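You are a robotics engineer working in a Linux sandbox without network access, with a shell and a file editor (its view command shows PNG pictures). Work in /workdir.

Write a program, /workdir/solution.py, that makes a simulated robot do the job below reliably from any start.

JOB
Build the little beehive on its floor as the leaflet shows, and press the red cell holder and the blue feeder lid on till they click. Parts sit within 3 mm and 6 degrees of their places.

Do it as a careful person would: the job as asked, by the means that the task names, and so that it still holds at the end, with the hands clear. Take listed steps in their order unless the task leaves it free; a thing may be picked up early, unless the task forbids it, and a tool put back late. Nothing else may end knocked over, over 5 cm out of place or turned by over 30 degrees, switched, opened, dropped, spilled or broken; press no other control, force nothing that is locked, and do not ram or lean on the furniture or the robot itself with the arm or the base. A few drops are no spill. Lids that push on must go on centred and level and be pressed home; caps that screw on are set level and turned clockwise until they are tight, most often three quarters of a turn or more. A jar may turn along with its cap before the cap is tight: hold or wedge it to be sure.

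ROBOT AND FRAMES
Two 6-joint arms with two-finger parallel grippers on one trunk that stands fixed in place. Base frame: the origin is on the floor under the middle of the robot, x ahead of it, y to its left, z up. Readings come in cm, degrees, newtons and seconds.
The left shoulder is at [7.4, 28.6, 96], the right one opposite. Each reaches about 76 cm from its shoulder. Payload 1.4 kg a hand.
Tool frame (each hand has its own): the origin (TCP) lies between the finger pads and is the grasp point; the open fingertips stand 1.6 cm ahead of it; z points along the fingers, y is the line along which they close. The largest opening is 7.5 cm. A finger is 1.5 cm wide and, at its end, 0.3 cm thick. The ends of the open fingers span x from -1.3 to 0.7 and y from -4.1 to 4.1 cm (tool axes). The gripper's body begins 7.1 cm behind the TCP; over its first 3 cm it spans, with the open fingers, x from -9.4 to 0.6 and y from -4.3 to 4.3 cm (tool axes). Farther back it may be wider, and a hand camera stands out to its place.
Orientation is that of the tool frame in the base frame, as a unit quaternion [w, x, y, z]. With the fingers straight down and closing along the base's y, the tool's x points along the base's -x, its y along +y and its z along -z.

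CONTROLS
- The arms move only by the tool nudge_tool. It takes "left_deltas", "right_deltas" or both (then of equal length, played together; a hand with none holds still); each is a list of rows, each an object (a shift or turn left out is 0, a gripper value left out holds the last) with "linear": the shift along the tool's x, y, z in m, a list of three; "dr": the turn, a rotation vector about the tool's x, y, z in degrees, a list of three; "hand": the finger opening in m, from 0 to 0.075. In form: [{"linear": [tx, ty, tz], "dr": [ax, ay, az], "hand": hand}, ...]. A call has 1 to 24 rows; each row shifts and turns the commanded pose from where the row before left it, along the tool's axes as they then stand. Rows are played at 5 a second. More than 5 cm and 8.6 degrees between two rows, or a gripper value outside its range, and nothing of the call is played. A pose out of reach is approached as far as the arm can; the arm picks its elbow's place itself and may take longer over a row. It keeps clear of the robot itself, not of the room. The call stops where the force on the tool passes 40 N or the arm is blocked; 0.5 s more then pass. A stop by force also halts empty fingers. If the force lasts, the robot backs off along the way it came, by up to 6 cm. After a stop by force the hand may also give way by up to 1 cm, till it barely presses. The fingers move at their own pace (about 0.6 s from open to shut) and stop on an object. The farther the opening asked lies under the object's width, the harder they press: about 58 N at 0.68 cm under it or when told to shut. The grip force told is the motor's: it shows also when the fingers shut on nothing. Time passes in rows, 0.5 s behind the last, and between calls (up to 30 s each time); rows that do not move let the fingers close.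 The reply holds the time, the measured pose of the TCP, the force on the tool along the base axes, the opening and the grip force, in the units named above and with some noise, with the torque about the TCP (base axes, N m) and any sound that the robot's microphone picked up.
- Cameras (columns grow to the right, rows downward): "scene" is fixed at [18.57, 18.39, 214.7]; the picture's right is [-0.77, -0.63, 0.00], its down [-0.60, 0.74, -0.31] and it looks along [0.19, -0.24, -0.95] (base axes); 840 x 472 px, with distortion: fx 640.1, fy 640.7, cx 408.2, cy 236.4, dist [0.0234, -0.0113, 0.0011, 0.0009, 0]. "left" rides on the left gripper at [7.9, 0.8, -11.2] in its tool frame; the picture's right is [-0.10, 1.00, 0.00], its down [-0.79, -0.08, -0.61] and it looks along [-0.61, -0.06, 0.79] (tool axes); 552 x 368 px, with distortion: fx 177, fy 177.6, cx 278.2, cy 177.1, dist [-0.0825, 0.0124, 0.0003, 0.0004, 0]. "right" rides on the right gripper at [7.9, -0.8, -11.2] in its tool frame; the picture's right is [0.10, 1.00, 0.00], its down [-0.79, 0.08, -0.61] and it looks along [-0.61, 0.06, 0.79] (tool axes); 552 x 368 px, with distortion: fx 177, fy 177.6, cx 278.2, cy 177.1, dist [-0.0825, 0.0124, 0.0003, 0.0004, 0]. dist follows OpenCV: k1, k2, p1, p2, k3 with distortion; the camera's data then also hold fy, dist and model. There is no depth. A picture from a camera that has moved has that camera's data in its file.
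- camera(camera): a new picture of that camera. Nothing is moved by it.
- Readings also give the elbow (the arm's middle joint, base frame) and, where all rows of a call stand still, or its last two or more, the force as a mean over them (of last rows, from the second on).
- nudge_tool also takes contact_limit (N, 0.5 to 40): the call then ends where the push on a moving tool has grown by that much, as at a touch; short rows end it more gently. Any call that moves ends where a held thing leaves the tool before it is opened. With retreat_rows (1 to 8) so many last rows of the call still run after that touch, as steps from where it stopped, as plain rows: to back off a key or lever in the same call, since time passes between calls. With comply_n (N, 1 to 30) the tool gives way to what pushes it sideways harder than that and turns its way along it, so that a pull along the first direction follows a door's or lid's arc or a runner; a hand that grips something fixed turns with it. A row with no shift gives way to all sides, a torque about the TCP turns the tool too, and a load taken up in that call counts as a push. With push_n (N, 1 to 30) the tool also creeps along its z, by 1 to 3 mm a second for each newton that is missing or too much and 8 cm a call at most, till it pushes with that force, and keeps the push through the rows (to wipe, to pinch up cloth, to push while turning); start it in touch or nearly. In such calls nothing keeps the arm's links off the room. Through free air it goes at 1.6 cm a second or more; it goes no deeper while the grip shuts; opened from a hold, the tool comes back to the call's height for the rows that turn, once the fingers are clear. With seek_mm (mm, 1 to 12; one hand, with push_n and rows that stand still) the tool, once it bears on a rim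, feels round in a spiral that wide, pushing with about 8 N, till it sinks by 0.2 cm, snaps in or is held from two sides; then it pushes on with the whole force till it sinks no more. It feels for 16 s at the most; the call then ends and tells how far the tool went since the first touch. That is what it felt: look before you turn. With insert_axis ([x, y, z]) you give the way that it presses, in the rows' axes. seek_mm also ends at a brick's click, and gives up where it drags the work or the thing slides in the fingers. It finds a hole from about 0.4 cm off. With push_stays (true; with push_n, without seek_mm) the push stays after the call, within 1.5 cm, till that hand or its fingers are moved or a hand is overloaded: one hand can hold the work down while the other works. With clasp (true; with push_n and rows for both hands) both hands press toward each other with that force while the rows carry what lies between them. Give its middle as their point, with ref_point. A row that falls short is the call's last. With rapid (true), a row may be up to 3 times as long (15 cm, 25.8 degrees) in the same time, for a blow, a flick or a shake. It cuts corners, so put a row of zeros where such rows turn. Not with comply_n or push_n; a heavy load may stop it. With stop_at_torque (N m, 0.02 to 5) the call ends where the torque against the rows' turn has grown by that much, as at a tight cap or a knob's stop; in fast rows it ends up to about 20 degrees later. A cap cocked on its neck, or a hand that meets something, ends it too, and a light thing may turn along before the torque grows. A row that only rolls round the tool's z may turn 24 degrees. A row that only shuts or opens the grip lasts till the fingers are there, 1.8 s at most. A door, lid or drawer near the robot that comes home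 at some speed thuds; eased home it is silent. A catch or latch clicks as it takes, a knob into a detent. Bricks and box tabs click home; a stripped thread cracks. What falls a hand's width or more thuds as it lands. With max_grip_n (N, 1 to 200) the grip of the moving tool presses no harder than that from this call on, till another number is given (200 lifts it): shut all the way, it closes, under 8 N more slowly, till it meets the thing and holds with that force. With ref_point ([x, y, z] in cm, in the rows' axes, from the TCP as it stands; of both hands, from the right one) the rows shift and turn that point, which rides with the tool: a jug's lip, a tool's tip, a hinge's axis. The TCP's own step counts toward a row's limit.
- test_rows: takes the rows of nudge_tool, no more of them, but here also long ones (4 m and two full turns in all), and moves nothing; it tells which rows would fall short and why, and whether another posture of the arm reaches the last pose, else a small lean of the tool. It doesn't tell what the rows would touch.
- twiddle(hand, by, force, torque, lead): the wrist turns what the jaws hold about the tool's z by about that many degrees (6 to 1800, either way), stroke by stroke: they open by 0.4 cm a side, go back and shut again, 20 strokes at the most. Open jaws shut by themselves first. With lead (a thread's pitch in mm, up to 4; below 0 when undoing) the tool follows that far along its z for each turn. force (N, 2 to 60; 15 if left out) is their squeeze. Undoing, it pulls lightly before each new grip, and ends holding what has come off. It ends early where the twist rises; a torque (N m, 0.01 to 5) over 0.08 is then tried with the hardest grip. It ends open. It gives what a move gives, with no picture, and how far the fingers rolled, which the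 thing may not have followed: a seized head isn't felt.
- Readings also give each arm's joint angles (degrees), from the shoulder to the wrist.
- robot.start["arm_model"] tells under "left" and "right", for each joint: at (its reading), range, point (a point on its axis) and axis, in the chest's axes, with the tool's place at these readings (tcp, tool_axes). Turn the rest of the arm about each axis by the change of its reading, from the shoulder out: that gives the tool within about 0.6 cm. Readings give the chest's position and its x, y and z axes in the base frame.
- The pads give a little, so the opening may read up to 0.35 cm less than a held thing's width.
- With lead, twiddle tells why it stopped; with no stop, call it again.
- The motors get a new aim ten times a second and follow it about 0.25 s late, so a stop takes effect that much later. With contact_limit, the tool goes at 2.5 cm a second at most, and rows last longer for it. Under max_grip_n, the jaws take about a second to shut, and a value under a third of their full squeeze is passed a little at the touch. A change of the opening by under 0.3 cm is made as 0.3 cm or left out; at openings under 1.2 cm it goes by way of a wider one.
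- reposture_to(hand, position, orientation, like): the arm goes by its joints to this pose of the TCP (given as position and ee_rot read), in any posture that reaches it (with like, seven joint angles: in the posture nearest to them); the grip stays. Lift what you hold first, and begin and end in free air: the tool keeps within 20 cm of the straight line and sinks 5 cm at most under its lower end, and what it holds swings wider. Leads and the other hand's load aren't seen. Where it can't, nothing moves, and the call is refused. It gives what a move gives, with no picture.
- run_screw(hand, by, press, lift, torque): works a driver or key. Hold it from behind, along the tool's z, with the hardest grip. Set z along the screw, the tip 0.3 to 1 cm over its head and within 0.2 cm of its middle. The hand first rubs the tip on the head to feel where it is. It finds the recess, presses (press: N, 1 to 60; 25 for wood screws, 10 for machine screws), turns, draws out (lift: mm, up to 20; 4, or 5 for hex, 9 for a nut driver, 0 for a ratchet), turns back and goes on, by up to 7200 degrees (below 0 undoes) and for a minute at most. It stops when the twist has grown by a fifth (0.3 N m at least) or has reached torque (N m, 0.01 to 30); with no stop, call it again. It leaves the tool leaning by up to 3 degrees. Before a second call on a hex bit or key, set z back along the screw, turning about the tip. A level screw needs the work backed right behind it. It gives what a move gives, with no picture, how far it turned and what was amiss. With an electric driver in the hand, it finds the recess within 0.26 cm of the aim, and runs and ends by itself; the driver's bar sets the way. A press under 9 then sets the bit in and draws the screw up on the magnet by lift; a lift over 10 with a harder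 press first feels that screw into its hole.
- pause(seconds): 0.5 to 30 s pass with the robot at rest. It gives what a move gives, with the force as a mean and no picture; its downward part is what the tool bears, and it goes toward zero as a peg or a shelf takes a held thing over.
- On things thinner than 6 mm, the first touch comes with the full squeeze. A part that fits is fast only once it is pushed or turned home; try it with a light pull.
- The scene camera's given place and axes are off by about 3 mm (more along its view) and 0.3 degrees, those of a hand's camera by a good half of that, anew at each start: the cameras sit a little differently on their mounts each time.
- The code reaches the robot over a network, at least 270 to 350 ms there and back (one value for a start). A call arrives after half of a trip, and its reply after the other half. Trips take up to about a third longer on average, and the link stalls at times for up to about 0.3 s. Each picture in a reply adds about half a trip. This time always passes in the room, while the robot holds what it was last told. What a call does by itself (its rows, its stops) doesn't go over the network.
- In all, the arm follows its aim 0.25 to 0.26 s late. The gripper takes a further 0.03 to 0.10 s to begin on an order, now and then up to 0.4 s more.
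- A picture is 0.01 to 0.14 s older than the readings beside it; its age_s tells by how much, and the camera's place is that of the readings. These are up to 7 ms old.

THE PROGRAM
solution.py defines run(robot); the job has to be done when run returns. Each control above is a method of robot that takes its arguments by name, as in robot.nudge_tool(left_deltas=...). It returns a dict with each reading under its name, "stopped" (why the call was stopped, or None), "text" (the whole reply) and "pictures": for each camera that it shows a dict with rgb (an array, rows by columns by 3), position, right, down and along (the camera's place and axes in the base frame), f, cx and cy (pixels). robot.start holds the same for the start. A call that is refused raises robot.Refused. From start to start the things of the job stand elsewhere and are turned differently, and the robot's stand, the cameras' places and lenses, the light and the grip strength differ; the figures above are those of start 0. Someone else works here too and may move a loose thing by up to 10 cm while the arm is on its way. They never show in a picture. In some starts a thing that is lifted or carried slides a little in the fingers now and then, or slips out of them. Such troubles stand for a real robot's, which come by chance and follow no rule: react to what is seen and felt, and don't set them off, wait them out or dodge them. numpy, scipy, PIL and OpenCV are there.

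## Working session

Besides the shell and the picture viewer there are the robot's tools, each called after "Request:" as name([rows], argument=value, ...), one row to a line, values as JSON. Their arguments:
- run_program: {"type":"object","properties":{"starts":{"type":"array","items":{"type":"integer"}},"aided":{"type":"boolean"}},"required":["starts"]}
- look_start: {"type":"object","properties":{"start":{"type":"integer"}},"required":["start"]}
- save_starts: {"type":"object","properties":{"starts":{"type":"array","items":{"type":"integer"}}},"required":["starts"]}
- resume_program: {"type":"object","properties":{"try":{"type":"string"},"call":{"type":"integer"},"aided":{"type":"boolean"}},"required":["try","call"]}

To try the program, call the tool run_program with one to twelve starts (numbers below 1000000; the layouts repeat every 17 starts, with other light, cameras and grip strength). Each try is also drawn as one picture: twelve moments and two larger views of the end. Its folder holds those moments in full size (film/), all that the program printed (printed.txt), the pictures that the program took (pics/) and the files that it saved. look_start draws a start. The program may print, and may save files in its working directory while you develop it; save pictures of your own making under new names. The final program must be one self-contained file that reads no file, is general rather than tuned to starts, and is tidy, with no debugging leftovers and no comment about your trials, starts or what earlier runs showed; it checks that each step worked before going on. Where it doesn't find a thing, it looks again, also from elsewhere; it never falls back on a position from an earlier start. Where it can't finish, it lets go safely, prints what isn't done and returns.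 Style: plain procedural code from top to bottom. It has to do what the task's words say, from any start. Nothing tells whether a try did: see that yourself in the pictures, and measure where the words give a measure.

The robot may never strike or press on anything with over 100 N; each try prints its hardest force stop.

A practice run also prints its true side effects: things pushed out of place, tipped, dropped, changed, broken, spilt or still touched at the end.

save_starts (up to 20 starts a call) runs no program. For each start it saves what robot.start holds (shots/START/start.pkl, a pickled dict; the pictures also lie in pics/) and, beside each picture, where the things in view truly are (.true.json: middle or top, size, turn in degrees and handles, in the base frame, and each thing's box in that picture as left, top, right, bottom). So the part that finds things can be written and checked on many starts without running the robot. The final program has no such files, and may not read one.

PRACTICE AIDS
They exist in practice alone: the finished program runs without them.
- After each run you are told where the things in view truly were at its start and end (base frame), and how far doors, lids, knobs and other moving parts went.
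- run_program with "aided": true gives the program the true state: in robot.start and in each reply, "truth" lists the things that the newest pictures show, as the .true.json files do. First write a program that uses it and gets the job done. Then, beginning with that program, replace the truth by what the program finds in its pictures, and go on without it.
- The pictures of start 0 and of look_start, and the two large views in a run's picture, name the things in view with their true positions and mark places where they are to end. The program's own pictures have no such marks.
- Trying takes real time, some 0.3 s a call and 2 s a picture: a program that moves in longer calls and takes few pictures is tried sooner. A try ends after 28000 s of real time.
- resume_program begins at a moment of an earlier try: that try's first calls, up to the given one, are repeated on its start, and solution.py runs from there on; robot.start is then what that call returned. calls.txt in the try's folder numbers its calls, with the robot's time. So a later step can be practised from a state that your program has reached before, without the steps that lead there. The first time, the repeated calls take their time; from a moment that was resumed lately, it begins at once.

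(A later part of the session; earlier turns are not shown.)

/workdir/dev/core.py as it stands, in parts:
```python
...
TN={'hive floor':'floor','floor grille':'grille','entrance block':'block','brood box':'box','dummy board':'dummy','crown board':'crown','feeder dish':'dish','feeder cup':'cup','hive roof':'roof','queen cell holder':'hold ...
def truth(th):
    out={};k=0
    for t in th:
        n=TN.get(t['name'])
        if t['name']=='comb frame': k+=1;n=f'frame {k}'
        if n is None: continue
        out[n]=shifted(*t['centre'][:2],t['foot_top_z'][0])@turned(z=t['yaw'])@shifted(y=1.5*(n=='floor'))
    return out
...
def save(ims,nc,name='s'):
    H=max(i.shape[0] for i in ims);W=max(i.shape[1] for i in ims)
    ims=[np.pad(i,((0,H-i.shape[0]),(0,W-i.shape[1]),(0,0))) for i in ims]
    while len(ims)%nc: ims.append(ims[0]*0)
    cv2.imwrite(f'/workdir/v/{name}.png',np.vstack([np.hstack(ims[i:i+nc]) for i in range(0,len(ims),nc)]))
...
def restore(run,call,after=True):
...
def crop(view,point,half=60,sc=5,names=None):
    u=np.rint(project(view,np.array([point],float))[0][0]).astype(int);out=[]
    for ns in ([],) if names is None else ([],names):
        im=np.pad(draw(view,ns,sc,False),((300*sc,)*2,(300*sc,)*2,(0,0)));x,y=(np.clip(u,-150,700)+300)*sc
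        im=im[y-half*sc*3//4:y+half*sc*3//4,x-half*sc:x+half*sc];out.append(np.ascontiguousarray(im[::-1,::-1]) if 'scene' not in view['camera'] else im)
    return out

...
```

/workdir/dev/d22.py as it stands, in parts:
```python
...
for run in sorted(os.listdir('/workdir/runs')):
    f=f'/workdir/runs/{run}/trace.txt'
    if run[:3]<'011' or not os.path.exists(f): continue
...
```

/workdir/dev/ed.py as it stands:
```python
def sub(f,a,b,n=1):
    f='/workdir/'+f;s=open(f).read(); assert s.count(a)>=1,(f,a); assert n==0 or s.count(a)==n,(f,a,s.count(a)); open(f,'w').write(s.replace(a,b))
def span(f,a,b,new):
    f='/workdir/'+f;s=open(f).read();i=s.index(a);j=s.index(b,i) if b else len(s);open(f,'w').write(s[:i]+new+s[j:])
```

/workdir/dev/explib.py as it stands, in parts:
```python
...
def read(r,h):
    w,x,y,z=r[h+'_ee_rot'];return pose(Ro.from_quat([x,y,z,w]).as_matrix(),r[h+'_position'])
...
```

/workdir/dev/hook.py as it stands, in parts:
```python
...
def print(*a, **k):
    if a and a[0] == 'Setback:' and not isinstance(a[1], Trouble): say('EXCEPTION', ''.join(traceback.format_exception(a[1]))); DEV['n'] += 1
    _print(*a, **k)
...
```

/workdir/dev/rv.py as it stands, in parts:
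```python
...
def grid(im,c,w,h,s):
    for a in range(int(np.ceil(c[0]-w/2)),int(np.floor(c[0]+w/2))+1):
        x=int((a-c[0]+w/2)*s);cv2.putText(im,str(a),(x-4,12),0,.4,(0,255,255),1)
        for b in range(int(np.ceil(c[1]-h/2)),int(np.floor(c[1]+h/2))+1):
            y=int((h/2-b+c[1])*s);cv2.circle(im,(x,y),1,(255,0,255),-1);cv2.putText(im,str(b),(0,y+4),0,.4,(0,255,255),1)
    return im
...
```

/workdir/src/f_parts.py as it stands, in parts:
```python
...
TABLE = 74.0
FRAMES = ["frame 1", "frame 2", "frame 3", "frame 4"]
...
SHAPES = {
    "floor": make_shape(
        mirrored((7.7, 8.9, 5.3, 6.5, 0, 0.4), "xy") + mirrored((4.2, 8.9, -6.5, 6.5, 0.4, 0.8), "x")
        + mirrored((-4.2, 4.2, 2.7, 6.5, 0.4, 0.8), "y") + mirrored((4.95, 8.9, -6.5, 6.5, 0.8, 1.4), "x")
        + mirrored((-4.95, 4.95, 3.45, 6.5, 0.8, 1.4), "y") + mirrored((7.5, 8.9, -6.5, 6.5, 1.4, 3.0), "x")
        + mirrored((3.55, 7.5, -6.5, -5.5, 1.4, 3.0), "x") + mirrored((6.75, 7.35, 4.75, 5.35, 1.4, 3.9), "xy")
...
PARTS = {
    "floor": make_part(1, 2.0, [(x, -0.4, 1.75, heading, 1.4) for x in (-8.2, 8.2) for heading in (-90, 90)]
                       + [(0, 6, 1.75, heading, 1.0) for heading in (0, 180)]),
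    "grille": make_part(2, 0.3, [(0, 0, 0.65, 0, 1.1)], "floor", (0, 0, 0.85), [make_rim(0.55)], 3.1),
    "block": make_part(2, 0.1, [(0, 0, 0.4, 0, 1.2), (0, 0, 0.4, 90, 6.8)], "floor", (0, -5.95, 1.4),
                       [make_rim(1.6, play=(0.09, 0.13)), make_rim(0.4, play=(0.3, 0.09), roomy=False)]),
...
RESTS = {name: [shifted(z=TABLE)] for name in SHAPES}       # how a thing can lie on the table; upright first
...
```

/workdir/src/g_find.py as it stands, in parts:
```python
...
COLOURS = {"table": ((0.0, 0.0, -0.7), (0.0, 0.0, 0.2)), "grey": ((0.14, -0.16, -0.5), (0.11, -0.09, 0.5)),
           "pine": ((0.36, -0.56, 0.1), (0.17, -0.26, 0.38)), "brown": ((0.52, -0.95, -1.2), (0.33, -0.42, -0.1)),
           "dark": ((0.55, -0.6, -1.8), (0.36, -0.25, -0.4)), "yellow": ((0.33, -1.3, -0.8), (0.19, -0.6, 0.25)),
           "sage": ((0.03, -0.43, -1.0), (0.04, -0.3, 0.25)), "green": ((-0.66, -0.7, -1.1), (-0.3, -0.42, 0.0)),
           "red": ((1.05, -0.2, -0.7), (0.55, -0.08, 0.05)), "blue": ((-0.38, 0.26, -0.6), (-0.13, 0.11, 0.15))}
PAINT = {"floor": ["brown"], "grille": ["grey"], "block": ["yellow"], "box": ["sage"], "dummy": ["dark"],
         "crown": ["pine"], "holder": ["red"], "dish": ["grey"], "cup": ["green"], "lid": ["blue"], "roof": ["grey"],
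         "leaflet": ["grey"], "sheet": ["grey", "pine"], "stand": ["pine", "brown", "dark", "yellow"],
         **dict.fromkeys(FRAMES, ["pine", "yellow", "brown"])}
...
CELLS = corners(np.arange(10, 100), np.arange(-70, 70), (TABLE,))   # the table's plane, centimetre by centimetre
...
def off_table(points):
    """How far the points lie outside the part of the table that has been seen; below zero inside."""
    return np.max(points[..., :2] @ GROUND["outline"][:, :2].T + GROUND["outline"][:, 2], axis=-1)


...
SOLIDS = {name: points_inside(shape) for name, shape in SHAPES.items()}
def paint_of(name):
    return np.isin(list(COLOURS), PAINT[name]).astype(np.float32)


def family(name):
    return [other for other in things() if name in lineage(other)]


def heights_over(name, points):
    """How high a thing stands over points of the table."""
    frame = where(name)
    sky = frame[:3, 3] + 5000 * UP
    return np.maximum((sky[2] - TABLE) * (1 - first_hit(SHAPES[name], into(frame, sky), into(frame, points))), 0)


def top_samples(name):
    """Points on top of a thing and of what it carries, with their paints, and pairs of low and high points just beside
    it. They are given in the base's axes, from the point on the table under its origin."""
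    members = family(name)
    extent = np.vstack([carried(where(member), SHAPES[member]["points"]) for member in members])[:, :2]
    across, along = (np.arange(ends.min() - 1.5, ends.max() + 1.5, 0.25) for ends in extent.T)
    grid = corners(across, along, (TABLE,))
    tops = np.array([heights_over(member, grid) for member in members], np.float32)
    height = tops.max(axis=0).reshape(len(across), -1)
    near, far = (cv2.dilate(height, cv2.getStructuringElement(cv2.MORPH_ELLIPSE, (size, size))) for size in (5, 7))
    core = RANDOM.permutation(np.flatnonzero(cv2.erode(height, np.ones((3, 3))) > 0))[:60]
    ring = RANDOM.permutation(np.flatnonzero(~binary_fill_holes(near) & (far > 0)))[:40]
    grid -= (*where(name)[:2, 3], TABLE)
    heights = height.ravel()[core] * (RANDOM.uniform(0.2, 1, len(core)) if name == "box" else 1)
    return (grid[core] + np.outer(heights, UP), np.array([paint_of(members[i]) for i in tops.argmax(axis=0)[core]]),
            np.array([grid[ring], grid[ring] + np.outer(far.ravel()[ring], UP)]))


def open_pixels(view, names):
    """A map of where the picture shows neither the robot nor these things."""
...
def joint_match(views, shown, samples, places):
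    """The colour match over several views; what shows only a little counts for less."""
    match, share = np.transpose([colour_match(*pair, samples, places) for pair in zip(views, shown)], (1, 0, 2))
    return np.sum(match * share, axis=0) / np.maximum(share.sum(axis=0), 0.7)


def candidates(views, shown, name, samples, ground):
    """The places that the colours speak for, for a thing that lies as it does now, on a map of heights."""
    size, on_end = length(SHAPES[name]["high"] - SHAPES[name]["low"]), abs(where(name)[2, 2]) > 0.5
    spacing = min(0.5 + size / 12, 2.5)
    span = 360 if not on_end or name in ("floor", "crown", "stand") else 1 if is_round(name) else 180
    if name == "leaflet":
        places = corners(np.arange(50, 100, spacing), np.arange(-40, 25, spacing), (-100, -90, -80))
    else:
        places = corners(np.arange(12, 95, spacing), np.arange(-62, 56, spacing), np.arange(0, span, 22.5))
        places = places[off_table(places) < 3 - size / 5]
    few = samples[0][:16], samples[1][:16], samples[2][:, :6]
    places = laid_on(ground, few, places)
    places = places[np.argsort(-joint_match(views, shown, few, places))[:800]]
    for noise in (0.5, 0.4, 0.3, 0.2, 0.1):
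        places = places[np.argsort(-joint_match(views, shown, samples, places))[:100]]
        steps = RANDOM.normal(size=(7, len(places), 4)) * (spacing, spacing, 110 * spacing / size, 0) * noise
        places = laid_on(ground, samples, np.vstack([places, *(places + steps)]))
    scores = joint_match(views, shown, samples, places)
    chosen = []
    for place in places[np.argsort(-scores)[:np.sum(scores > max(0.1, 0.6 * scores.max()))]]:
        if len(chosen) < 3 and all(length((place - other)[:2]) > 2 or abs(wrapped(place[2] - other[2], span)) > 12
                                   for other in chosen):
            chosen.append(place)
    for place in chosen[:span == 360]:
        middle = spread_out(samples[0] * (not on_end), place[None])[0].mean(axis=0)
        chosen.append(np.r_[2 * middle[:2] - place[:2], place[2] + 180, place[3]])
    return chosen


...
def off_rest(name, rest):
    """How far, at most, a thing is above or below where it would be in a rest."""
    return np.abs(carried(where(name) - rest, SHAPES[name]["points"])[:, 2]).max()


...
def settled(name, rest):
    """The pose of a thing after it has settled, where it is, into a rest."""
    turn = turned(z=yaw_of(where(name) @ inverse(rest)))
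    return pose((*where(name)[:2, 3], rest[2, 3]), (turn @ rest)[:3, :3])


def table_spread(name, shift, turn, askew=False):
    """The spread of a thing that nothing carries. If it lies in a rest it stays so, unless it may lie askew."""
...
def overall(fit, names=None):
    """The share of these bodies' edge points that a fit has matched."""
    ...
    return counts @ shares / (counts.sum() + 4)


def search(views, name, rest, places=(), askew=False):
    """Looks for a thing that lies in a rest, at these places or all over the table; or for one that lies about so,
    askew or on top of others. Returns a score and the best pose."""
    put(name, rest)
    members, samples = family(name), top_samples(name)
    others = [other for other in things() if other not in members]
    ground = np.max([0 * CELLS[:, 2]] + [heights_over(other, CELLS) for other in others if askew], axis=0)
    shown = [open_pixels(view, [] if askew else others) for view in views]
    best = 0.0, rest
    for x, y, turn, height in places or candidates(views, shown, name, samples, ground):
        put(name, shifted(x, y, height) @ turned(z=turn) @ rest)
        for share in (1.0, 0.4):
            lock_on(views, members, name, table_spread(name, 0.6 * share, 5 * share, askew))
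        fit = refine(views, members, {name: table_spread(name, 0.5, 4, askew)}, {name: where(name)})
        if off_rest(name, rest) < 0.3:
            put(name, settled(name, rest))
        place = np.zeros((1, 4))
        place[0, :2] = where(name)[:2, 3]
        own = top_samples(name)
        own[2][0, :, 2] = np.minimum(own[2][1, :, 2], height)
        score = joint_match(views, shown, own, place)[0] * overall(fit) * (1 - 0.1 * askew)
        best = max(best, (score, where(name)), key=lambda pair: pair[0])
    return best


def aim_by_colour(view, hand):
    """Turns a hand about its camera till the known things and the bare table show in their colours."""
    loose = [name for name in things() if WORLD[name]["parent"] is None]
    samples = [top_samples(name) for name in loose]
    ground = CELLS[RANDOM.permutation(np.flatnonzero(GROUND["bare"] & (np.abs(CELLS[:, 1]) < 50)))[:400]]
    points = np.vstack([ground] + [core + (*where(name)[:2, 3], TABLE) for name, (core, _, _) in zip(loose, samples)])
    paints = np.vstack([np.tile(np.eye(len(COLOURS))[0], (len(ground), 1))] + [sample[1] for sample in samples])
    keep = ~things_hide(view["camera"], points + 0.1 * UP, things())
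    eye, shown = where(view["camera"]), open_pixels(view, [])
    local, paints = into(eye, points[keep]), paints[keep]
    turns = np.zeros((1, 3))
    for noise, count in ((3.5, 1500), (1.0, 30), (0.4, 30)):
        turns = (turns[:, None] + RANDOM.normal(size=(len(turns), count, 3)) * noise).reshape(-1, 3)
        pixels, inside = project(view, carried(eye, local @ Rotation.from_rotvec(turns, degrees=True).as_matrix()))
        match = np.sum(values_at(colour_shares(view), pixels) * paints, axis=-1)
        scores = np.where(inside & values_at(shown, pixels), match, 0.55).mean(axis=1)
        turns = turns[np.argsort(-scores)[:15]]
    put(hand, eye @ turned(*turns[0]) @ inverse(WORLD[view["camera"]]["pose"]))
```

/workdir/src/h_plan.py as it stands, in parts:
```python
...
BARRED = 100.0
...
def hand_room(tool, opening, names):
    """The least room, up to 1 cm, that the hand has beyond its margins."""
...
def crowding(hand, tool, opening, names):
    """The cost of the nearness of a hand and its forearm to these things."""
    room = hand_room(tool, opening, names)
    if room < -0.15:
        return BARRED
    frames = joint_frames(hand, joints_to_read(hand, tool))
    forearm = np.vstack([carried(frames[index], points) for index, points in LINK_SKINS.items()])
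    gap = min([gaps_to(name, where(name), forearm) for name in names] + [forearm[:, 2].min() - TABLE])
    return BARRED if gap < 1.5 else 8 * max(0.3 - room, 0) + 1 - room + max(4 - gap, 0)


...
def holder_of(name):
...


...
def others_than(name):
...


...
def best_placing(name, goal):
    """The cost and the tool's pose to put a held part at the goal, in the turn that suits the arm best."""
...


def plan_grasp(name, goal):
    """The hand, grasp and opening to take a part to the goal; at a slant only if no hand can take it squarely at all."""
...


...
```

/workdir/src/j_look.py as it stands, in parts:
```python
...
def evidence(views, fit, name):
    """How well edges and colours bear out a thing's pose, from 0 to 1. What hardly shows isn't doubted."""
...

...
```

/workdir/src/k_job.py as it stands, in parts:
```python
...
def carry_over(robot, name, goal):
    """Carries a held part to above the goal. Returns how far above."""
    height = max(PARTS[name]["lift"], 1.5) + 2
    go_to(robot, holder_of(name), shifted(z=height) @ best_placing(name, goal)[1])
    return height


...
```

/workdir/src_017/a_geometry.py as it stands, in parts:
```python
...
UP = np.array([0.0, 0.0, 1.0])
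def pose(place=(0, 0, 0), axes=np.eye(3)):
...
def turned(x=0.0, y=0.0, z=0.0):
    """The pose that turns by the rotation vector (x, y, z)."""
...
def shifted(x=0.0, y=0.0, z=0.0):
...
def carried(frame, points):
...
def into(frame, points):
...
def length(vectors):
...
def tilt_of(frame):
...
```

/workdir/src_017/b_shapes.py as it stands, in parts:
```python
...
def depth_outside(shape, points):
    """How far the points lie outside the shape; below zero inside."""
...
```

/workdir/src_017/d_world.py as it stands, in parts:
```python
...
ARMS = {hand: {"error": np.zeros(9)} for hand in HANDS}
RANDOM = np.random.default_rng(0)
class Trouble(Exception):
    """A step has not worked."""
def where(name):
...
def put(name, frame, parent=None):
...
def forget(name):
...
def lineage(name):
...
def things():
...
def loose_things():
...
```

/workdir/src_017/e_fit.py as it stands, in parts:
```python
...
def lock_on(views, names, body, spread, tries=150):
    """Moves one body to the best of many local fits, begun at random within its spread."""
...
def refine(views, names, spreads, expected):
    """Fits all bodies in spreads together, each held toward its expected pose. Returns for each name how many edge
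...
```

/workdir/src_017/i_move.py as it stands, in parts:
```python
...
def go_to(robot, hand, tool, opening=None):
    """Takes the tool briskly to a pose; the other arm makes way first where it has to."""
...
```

```bash
cd /workdir/dev && export OMP_NUM_THREADS=1 OPENBLAS_NUM_THREADS=1; grep -n -B6 -A14 "no hand can take the cup" ../runs/017_start35/trace.txt | grep -vE "creep" | cut -c1-200; cat > /tmp/t6.py <<'E'
import sys; sys.path.insert(0,'/workdir/dev')
from core import *
ims=[]
V,e=restore('019_start4',472); ims+=crop(V[0],where('block')[:3,3],80,3,['block'])
V,e=restore('019_start4',378); ims+=crop(V[0],where('block')[:3,3],80,3,['block'])
V,e=restore('019_start1',190); ims+=crop(V[1],where('cup')[:3,3],120,2,['cup','stand'])
print({n:where(n)[:3,3] for n in loose_things()})
print(plan_grasp('cup',where('cup')))
save(ims,4)
E
python /tmp/t6.py
```

```text
803-[796 1580s] look 0.9s all 0.83 l:0.09,0.1 r:0.02,0.1 | floor n260 s0.87 c0.53 e0.84 d0.01,0.0 | crown n591 s0.79 c0.40 e0.81 d0.02,0.1 | dish n654 s0.85 c0.17 e0.85 d0.05,0.1 MISS [-0.03 -0.04  0.
804-[796 1580s] === build_in dish None
805-[796 1580s] plan cup ('right', '11.6 pitch 7 open 3.5000000000000004 0')
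806-[798 1590s] travel right [-2. 68. 39. 84. -6. 48.] err [-0.41 -1.32  0.41 -0.45 -0.59 -0.37]
807-[799 1590s] look 0.3s all 0.82 r:0.71,0.4 | cup n85 s0.95 c0.97 e0.92 d0.11,0.0
808-[799 1590s] plan cup None
809:[799 1590s] TROUBLE no hand can take the cup
810-[800 1593s] bear 0 [-1.2, 0.4, -0.3] [39.77 -2.64 93.37]
811-[801 1594s] bear 0 [1.2, -0.5, 0.1] [ 50.1  -26.    82.28]
813-[804 1602s] travel left [ 15. -32. 110.  78.   0.   0.] err [ 0.25  0.9  -2.6   0.41 -0.15  1.01]
814-[806 1608s] travel right [-15. -32. 110.  78.   0.   0.] err [ 0.11 -0.61  0.03  0.24 -0.11  0.4 ]
815-[809 1608s] look 1.6s all 0.88 l:0.31,0.7 r:0.62,0.6
816-[809 1608s] plan cup ('right', '11.6 pitch 0 open 4.9 0')
817-[809 1608s] plan cup ('right', '9.0 pitch 0 open 4.9 0')
818-[809 1608s] plan cup ('right', '9.4 pitch 0 open 4.9 0')
819-[809 1608s] plan cup ('right', '13.6 pitch 0 open 4.9 0')
820-[809 1608s] plan cup None
821-[809 1608s] plan cup None
822-[809 1608s] plan cup None
823-[809 1608s] plan cup None
{'leaflet': array([77.17, -0.16, 74.  ]), 'roof': array([60.22, 19.91, 74.  ]), 'crown': array([41.25, 17.2 , 74.  ]), 'stand': array([ 40.38, -26.22,  74.  ]), 'box': array([ 62.36, -31.47,  74.  ]), 'grille': array([37.67, -0.4 , 74.  ]), 'dish': array([ 35.52, -10.57,  74.  ]), 'lid': array([43.13, 31.73, 74.  ]), 'block': array([31.74,  8.4 , 74.  ]), 'holder': array([46.42,  3.14, 74.  ]), 'dummy': array([49.23, 20.68, 73.88])}
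None
```

View /workdir/v/s.png

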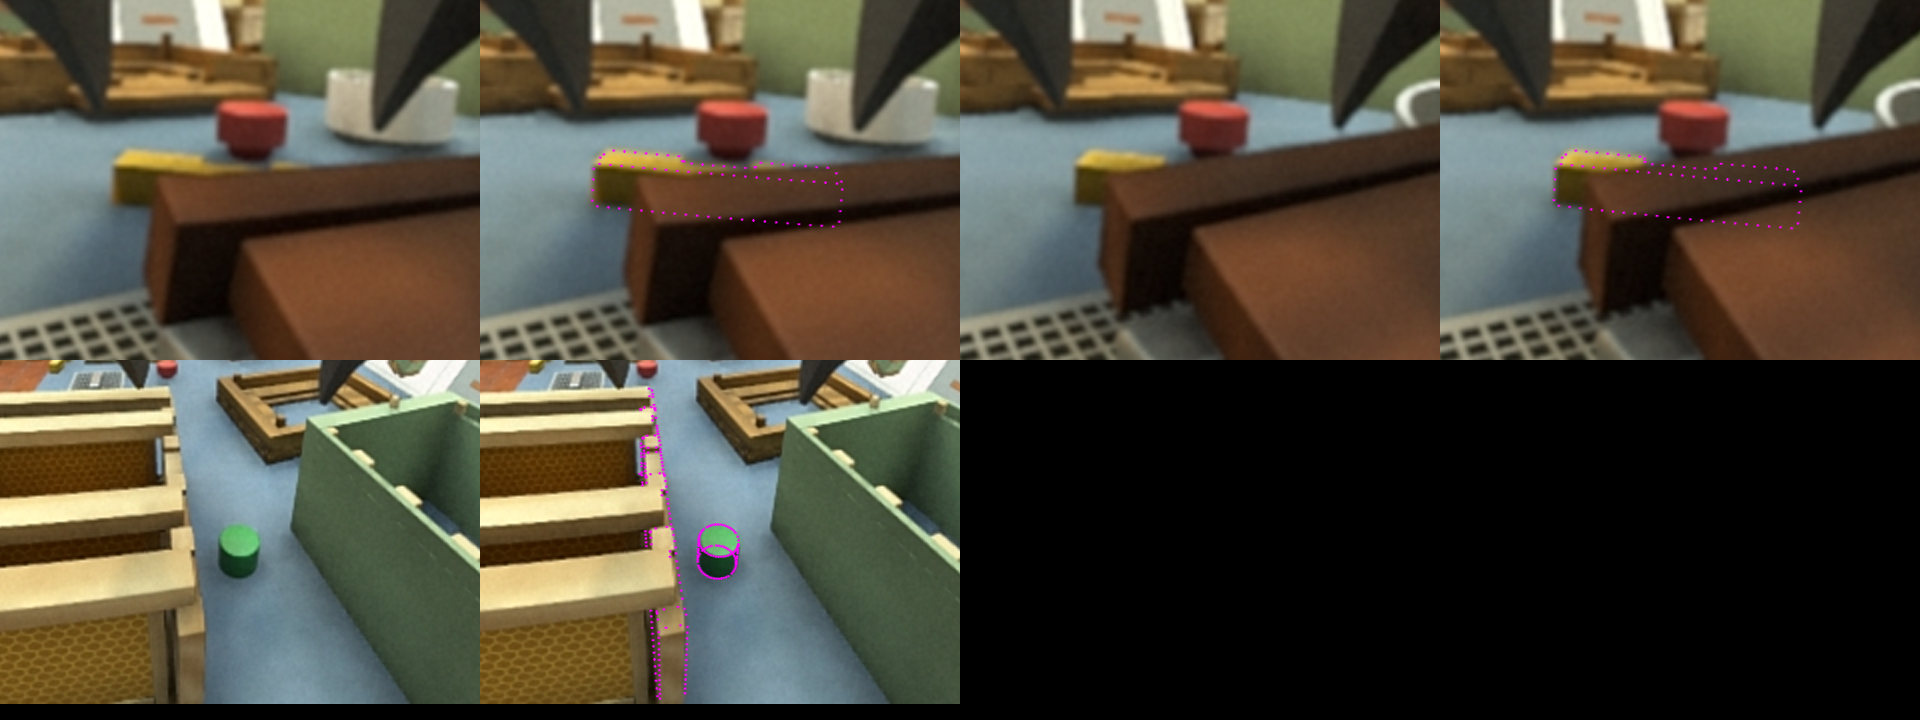

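```bash
cd /workdir && export OMP_NUM_THREADS=1 OPENBLAS_NUM_THREADS=1; cp -r src src_019; python - <<'E'
import sys; sys.path.insert(0,'dev')
from ed import *
# graded crowding and a check before carrying
sub('src/h_plan.py','''    if room < -0.15:
        return BARRED
''','''    if room < -0.15:
        return BARRED * (1 - room)
''')
sub('src/k_job.py','''    height = max(PARTS[name]["lift"], 1.5) + 2
    go_to(robot, holder_of(name), shifted(z=height) @ best_placing(name, goal)[1])
''','''    hand, height, tool = holder_of(name), max(PARTS[name]["lift"], 1.5) + 2, best_placing(name, goal)[1]
    if hand_room(tool, ARMS[hand]["width"], others_than(name)) < -0.6:
        raise Trouble(f"there is no room for the hand with the {name}")
    go_to(robot, hand, shifted(z=height) @ tool)
''')
# comb paint
sub('src/g_find.py','''def family(name):''','''def paint_at(name, point):
    """The colours that a point on a thing can have. The middle of a frame is all comb."""
    _, across, height = into(where(name), point)
    is_comb = name in FRAMES and abs(across) < 4.2 and 0.8 < height < 6.5
    return np.isin(list(COLOURS), ["yellow"] if is_comb else PAINT[name]).astype(np.float32)


def family(name):''')
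sub('src/g_find.py','''    grid -= (*where(name)[:2, 3], TABLE)
    heights = height.ravel()[core] * (RANDOM.uniform(0.2, 1, len(core)) if name == "box" else 1)
    return (grid[core] + np.outer(heights, UP), np.array([paint_of(members[i]) for i in tops.argmax(axis=0)[core]]),
            np.array([grid[ring], grid[ring] + np.outer(far.ravel()[ring], UP)]))
''','''    heights = height.ravel()[core] * (RANDOM.uniform(0.2, 1, len(core)) if name == "box" else 1)
    on, origin = grid[core] + np.outer(heights, UP), (*where(name)[:2, 3], TABLE)
    paints = np.array([paint_at(members[index], point) for index, point in zip(tops.argmax(axis=0)[core], on)])
    return on - origin, paints, np.array([grid[ring], grid[ring] + np.outer(far.ravel()[ring], UP)]) - origin
''')
sub('src/g_find.py','def candidates(views, shown, name, samples, ground):\n    """The places that the colours speak for, for a thing that lies as it does now, on a map of heights."""',
 'def candidates(views, shown, name, samples, ground, around):\n    """The places that the colours speak for, around (x, y, radius), for a thing that lies as it does now on a map of\n    heights."""')
sub('src/g_find.py','''        places = places[off_table(places) < 3 - size / 5]
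''','''        places = places[(off_table(places) < 3 - size / 5) & (length(places[:, :2] - around[:2]) < around[2])]
    if not len(places):
        return []
''')
span('src/g_find.py','def search(','def aim_by_colour','''def misfit(name):
    """How far a thing reaches into the table or other things, or else how far it floats above all of them."""
    points = carried(where(name), np.vstack([SHAPES[name]["points"], SOLIDS[name]]))
    others = [other for other in things() if name not in lineage(other)]
    gaps = [depth_outside(SHAPES[other], into(where(other), points)).min() for other in others]
    return abs(min(gaps + [points[:, 2].min() - TABLE]))


def search(views, name, rest, places=(), around=(0, 0, np.inf), askew=False):
    """Looks for a thing that lies in a rest, at these places or anywhere around (x, y, radius); or for one that lies
    about so, askew or on top of others. Returns a score and the best pose."""
    put(name, rest)
    members, samples = family(name), top_samples(name)
    others = [other for other in things() if other not in members]
    ground = np.max([0 * CELLS[:, 2]] + [heights_over(other, CELLS) for other in others if askew and other != "sheet"],
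                    axis=0)
    shown = [open_pixels(view, [] if askew else others) for view in views]
    best = 0.0, rest
    for x, y, turn, height in places or candidates(views, shown, name, samples, ground, around):
        put(name, shifted(x, y, height) @ turned(z=turn) @ rest)
        for share in (2.0, 1.5, 1.0, 0.4) if askew else (1.0, 0.4):
            lock_on(views, members, name, table_spread(name, 0.6 * share, 5 * share, askew))
        fit = refine(views, members, {name: table_spread(name, 0.5, 4, askew)}, {name: where(name)})
        if off_rest(name, rest) < 0.3:
            put(name, settled(name, rest))
        place = np.zeros((1, 4))
        place[0, :2] = where(name)[:2, 3]
        own = top_samples(name)
        own[2][0, :, 2] = np.minimum(own[2][1, :, 2], height)
        score = joint_match(views, shown, own, place)[0] * overall(fit)
        if askew:
            score *= 0.9 / (1 + misfit(name) ** 2 / 2)
        DBG.append((name, askew, score, joint_match(views, shown, own, place)[0], overall(fit), misfit(name), where(name)))
        best = max(best, (score, where(name)), key=lambda pair: pair[0])
    return best


DBG = []


''')
E
cat > dev/d30.py <<'E'
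from core import *
import re,sys
run=sys.argv[1];names=sys.argv[2].split(',') if len(sys.argv)>2 else None
tx=open(f'/workdir/runs/{run}/trace.txt').read();seen={}
for m in re.finditer(r'\[(\d+) \d+s\] find (.+?) (\d) ([\d.]+) (\w+) ',tx):
    c,name,nv=int(m[1]),m[2],int(m[3])
    if c<25 or names and name not in names: continue
    seen[name,nv]=seen.get((name,nv),0)+1
    if seen[name,nv]>4: continue
    V,e=restore(run,c)
    if e[1]!=c: continue
    last=where(name);forget(name);DBG.clear();t0=time.time()
    for rest in RESTS[name]:
        for ak in (False,True): search(V,name,rest,around=(*last[:2,3],7 if nv==2 else 45),askew=ak)
    if not DBG: print(c,name,nv,'none');continue
    b=max(DBG,key=lambda d:d[2]);mid=carried(b[6],(SHAPES[name]['low']+SHAPES[name]['high'])/2)
    t=[x for x in e[7] if TN.get(x['name'])==name or x['name']=='comb frame' and name.startswith('frame')]
    t=min(t,key=lambda x:length(np.array(x['centre'])-mid)) if t else None
    put(name,b[6]);fit=refine(V,[name],{name:np.full(6,1e-3)},{name:where(name)})
    print(c,name,nv,f'old {m[4]} new {b[2]:.2f} askew {int(b[1])} col {b[3]:.2f} share {b[4]:.2f} misfit {b[5]:.1f} ev {evidence(V,fit,name):.2f}',mid.round(1),f'tilt {tilt_of(b[6]):.0f}','|',t and (t['centre'],t['tilt']),f'{time.time()-t0:.0f}s',flush=True)
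E
cd dev; (python d30.py 019_start4 > /tmp/a.txt 2>&1 &) ; python d30.py 019_start1 > /tmp/b.txt 2>&1; python d30.py 019_start9 > /tmp/c.txt 2>&1; cat /tmp/a.txt; echo; cat /tmp/b.txt; echo; cat /tmp/c.txt
```

```text
39 dish 3 old 0.23 new 0.23 askew 0 col 0.76 share 0.31 misfit 0.0 ev 0.32 [ 81.8 -26.9  77. ] tilt 90 | ([37.8, -16.5, 75.7], 14) 5s
39 frame 1 3 old 0.34 new 0.37 askew 1 col 0.58 share 0.72 misfit 0.1 ev 0.73 [ 41.4 -18.7  76.2] tilt 64 | ([41.7, -19.7, 76.2], 64) 4s
46 dish 3 old 0.26 new 0.33 askew 0 col 0.57 share 0.58 misfit 0.4 ev 0.58 [ 37.6 -15.4  75.5] tilt 0 | ([37.8, -16.5, 75.7], 14) 5s
53 dish 3 old 0.40 new 0.39 askew 0 col 0.73 share 0.54 misfit 0.4 ev 0.55 [ 37.7 -15.7  75.5] tilt 0 | ([37.8, -16.5, 75.7], 14) 5s
59 frame 1 2 old 0.43 new 0.37 askew 1 col 0.47 share 0.89 misfit 0.2 ev 0.88 [ 41.3 -18.7  76.2] tilt 63 | ([41.7, -19.7, 76.2], 64) 4s
72 frame 1 3 old 0.38 new 0.34 askew 0 col 0.60 share 0.56 misfit 0.0 ev 0.56 [53.9 46.7 74.7] tilt 88 | ([41.7, -19.7, 76.2], 64) 4s
76 frame 1 2 old 0.41 new 0.27 askew 0 col 0.94 share 0.28 misfit 0.0 ev 0.28 [86.7 32.  77.8] tilt 0 | ([41.7, -19.7, 76.2], 64) 2s
113 dish 3 old 0.69 new 0.68 askew 0 col 0.76 share 0.90 misfit 0.0 ev 0.89 [ 35.8 -15.4  75.5] tilt 0 | ([36.1, -16.3, 75.5], 0) 5s
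133 frame 1 2 old 0.71 new 0.63 askew 0 col 0.81 share 0.78 misfit 0.1 ev 0.79 [ 41.9 -14.2  74.7] tilt 88 | ([42.3, -15.2, 74.7], 88) 3s
168 frame 1 2 old 0.24 new 0.67 askew 0 col 0.86 share 0.78 misfit 0.0 ev 0.78 [30.2 30.1 77.8] tilt 0 | ([30.9, 29.3, 77.8], 0) 3s
205 holder 2 old 0.87 new 0.85 askew 0 col 0.92 share 0.92 misfit 0.0 ev 0.93 [ 43.9 -11.7  75. ] tilt 0 | ([44.2, -12.7, 75.0], 0) 3s
211 dish 2 old 0.74 new 0.74 askew 0 col 0.84 share 0.89 misfit 0.0 ev 0.89 [ 34.5 -15.4  75.5] tilt 0 | ([34.8, -16.3, 75.5], 0) 4s
227 cup 2 old 0.87 new 0.87 askew 0 col 0.90 share 0.97 misfit 0.0 ev 0.97 [46.1  5.3 74.9] tilt 180 | ([46.6, 4.2, 74.9], 0) 2s
Traceback (most recent call last):
  File "/workdir/dev/d30.py", line 14, in <module>
    for ak in (False,True): search(V,name,rest,around=(*last[:2,3],7 if nv==2 else 45),askew=ak)
                            ~~~~~~^^^^^^^^^^^^^^^^^^^^^^^^^^^^^^^^^^^^^^^^^^^^^^^^^^^^^^^^^^^^^^
  File "/workdir/src/g_find.py", line 268, in search
    score = joint_match(views, shown, own, place)[0] * overall(fit)
            ~~~~~~~~~~~^^^^^^^^^^^^^^^^^^^^^^^^^^
  File "/workdir/src/g_find.py", line 168, in joint_match
    match, share = np.transpose([colour_match(*pair, samples, places) for pair in zip(views, shown)], (1, 0, 2))
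                                 ~~~~~~~~~~~~^^^^^^^^^^^^^^^^^^^^^^^^
  File "/workdir/src/g_find.py", line 160, in colour_match
    on = np.sum(np.sum(shares[:, :count] * paints, axis=-1) * seen[:, :count], axis=1)
                       ~~~~~~~~~~~~~~~~~~^~~~~~~~
ValueError: operands could not be broadcast together with shapes (1,0,10) (0,) 

39 dummy 3 old 0.28 new 0.18 askew 0 col 0.61 share 0.30 misfit 0.0 ev 0.36 [ 88.  -35.1  77.8] tilt 0 | ([61.8, -34.6, 0.7], 87) 4s
46 dummy 3 old 0.30 new 0.18 askew 0 col 0.58 share 0.31 misfit 0.0 ev 0.45 [ 51.4 -35.   77.8] tilt 0 | None 4s
53 dummy 3 old 0.23 new 0.27 askew 0 col 0.37 share 0.71 misfit 0.0 ev 0.76 [26.4 -5.3 74.7] tilt 88 | None 3s
60 dummy 3 old 0.34 new 0.19 askew 1 col 0.46 share 0.50 misfit 0.4 ev 0.54 [56.1  3.6 78.5] tilt 4 | None 3s
66 dummy 2 old 0.29 new 0.13 askew 1 col 0.37 share 0.39 misfit 0.1 ev 0.41 [48.7 11.3 78.3] tilt 5 | None 3s
82 dummy 2 none
119 holder 2 old 0.94 new 0.94 askew 0 col 0.96 share 0.97 misfit 0.0 ev 0.98 [46.4  3.2 75. ] tilt 0 | ([46.2, 2.9, 75.0], 0) 3s
156 cup 2 old 0.89 new 0.88 askew 0 col 0.94 share 0.93 misfit 0.0 ev 0.94 [ 50.1 -26.   74.9] tilt 0 | ([50.0, -26.2, 74.9], 0) 3s
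173 cup 2 old 0.92 new 0.92 askew 0 col 0.94 share 0.97 misfit 0.0 ev 0.98 [ 50.1 -26.   74.9] tilt 180 | ([50.0, -26.2, 74.9], 0) 3s
190 cup 2 old 0.91 new 0.91 askew 0 col 0.95 share 0.96 misfit 0.0 ev 0.97 [ 50.2 -26.   74.9] tilt 0 | ([50.0, -26.2, 74.9], 0) 3s
196 dummy 2 old 0.31 new 0.14 askew 1 col 0.54 share 0.61 misfit 1.5 ev 0.60 [51.9 16.9 76.5] tilt 6 | None 3s
235 dummy 2 none
261 frame 2 2 old 0.30 new 0.58 askew 0 col 0.78 share 0.75 misfit 0.0 ev 0.75 [ 42.2 -38.   77.8] tilt 0 | ([42.0, -38.2, 77.8], 0) 2s
271 frame 2 3 old 0.36 new 0.64 askew 0 col 0.74 share 0.87 misfit 0.0 ev 0.87 [ 42.2 -38.   77.8] tilt 0 | ([42.0, -38.2, 77.8], 0) 4s
275 frame 2 2 old 0.46 new 0.24 askew 0 col 0.93 share 0.25 misfit 0.0 ev 0.26 [94.7 45.6 77.8] tilt 0 | ([40.1, -19.6, 79.0], 0) 2s
300 dish 3 old 0.55 new 0.56 askew 0 col 0.67 share 0.83 misfit 0.0 ev 0.83 [38.7 -9.  75.5] tilt 180 | ([38.5, -9.3, 75.5], 180) 5s
300 frame 2 3 old 0.34 new 0.29 askew 0 col 0.91 share 0.32 misfit 0.0 ev 0.33 [94.9 46.8 77.8] tilt 0 | ([40.1, -19.6, 79.0], 0) 3s
307 dish 2 old 0.58 new 0.57 askew 0 col 0.70 share 0.82 misfit 0.0 ev 0.82 [38.7 -9.  75.5] tilt 180 | ([38.5, -9.3, 75.5], 180) 4s
336 dish 2 old 0.42 new 0.32 askew 0 col 0.55 share 0.59 misfit 0.0 ev 0.58 [38.4 37.7 77. ] tilt 90 | ([38.1, 38.0, 77.0], 90) 3s
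346 dish 3 old 0.34 new 0.36 askew 0 col 0.71 share 0.51 misfit 0.0 ev 0.52 [36.1 56.2 77. ] tilt 90 | ([38.1, 38.0, 77.0], 90) 4s
368 frame 2 3 old 0.32 new 0.18 askew 0 col 0.53 share 0.35 misfit 0.0 ev 0.36 [51.1 43.3 77.8] tilt 0 | ([40.1, -19.6, 79.0], 0) 4s
388 frame 2 2 old 0.32 new 0.28 askew 0 col 0.89 share 0.32 misfit 0.0 ev 0.33 [96.6 43.5 77.8] tilt 0 | ([40.1, -19.6, 79.0], 0) 2s
409 lid 3 old 0.17 new 0.20 askew 1 col 0.40 share 0.66 misfit 0.6 ev 0.66 [40.7 18.  75.4] tilt 11 | ([39.4, 18.1, 76.6], 23) 1s
409 frame 2 3 old 0.36 new 0.26 askew 0 col 0.91 share 0.28 misfit 0.0 ev 0.28 [95.1 50.9 77.8] tilt 0 | ([40.1, -19.6, 79.0], 0) 3s
416 lid 3 old 0.34 new 0.44 askew 1 col 0.54 share 0.90 misfit 0.0 ev 0.90 [39.6 18.4 76.7] tilt 23 | ([39.4, 18.1, 76.6], 23) 1s
422 frame 2 2 old 0.41 new 0.26 askew 0 col 0.86 share 0.30 misfit 0.0 ev 0.31 [96.8 46.9 77.8] tilt 0 | ([40.1, -19.6, 79.0], 0) 1s

41 frame 4 3 old 0.36 new 0.20 askew 0 col 0.65 share 0.30 misfit 0.0 ev 0.33 [ 95.  -32.8  77.8] tilt 0 | ([38.7, -33.3, 79.0], 0) 4s
45 frame 4 2 old 0.39 new 0.22 askew 0 col 0.93 share 0.23 misfit 0.0 ev 0.27 [89.5 39.8 77.8] tilt 0 | ([38.5, -26.5, 79.0], 0) 2s
64 frame 4 3 old 0.31 new 0.24 askew 0 col 0.55 share 0.44 misfit 0.0 ev 0.43 [48.4 45.  77.8] tilt 0 | ([38.5, -26.5, 79.0], 0) 4s
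68 frame 4 2 old 0.37 new 0.22 askew 0 col 0.93 share 0.24 misfit 0.0 ev 0.23 [86.9 38.  77.8] tilt 0 | ([38.5, -26.5, 79.0], 0) 2s
81 frame 4 3 old 0.38 new 0.23 askew 0 col 0.80 share 0.28 misfit 0.0 ev 0.38 [86.   7.2 77.8] tilt 0 | ([38.5, -26.5, 79.0], 0) 4s
85 frame 4 2 old 0.31 new 0.17 askew 0 col 0.93 share 0.18 misfit 0.0 ev 0.21 [88.1 47.4 77.8] tilt 0 | ([38.5, -26.5, 79.0], 0) 2s
133 frame 4 3 old 0.36 new 0.23 askew 1 col 0.68 share 0.41 misfit 0.5 ev 0.44 [38.2  4.6 77.8] tilt 5 | ([38.5, -26.5, 79.0], 0) 4s
138 frame 4 2 old 0.27 new 0.20 askew 0 col 0.94 share 0.21 misfit 0.0 ev 0.24 [89.3 39.2 77.8] tilt 0 | ([38.5, -26.5, 79.0], 0) 2s
161 block 2 old 0.86 new 0.86 askew 0 col 0.92 share 0.94 misfit 0.0 ev 0.95 [35.9 -9.9 74.8] tilt 0 | ([35.9, -10.5, 74.8], 0) 3s
189 holder 3 old 0.50 new 0.50 askew 1 col 0.58 share 0.95 misfit 0.0 ev 0.94 [32.6 12.3 76.2] tilt 94 | ([32.7, 11.7, 76.2], 94) 5s
196 holder 2 old 0.39 new 0.31 askew 1 col 0.60 share 0.57 misfit 0.1 ev 0.58 [32.3 12.3 75.8] tilt 12 | ([32.7, 11.7, 76.2], 94) 2s
227 holder 2 old 0.72 new 0.72 askew 1 col 0.90 share 0.89 misfit 0.0 ev 0.78 [42.  29.3 75.4] tilt 90 | ([42.0, 28.8, 75.4], 94) 3s
255 holder 2 old 0.81 new 0.81 askew 0 col 0.88 share 0.92 misfit 0.0 ev 0.91 [67.3 40.1 75. ] tilt 0 | ([67.2, 39.6, 75.0], 0) 2s
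```

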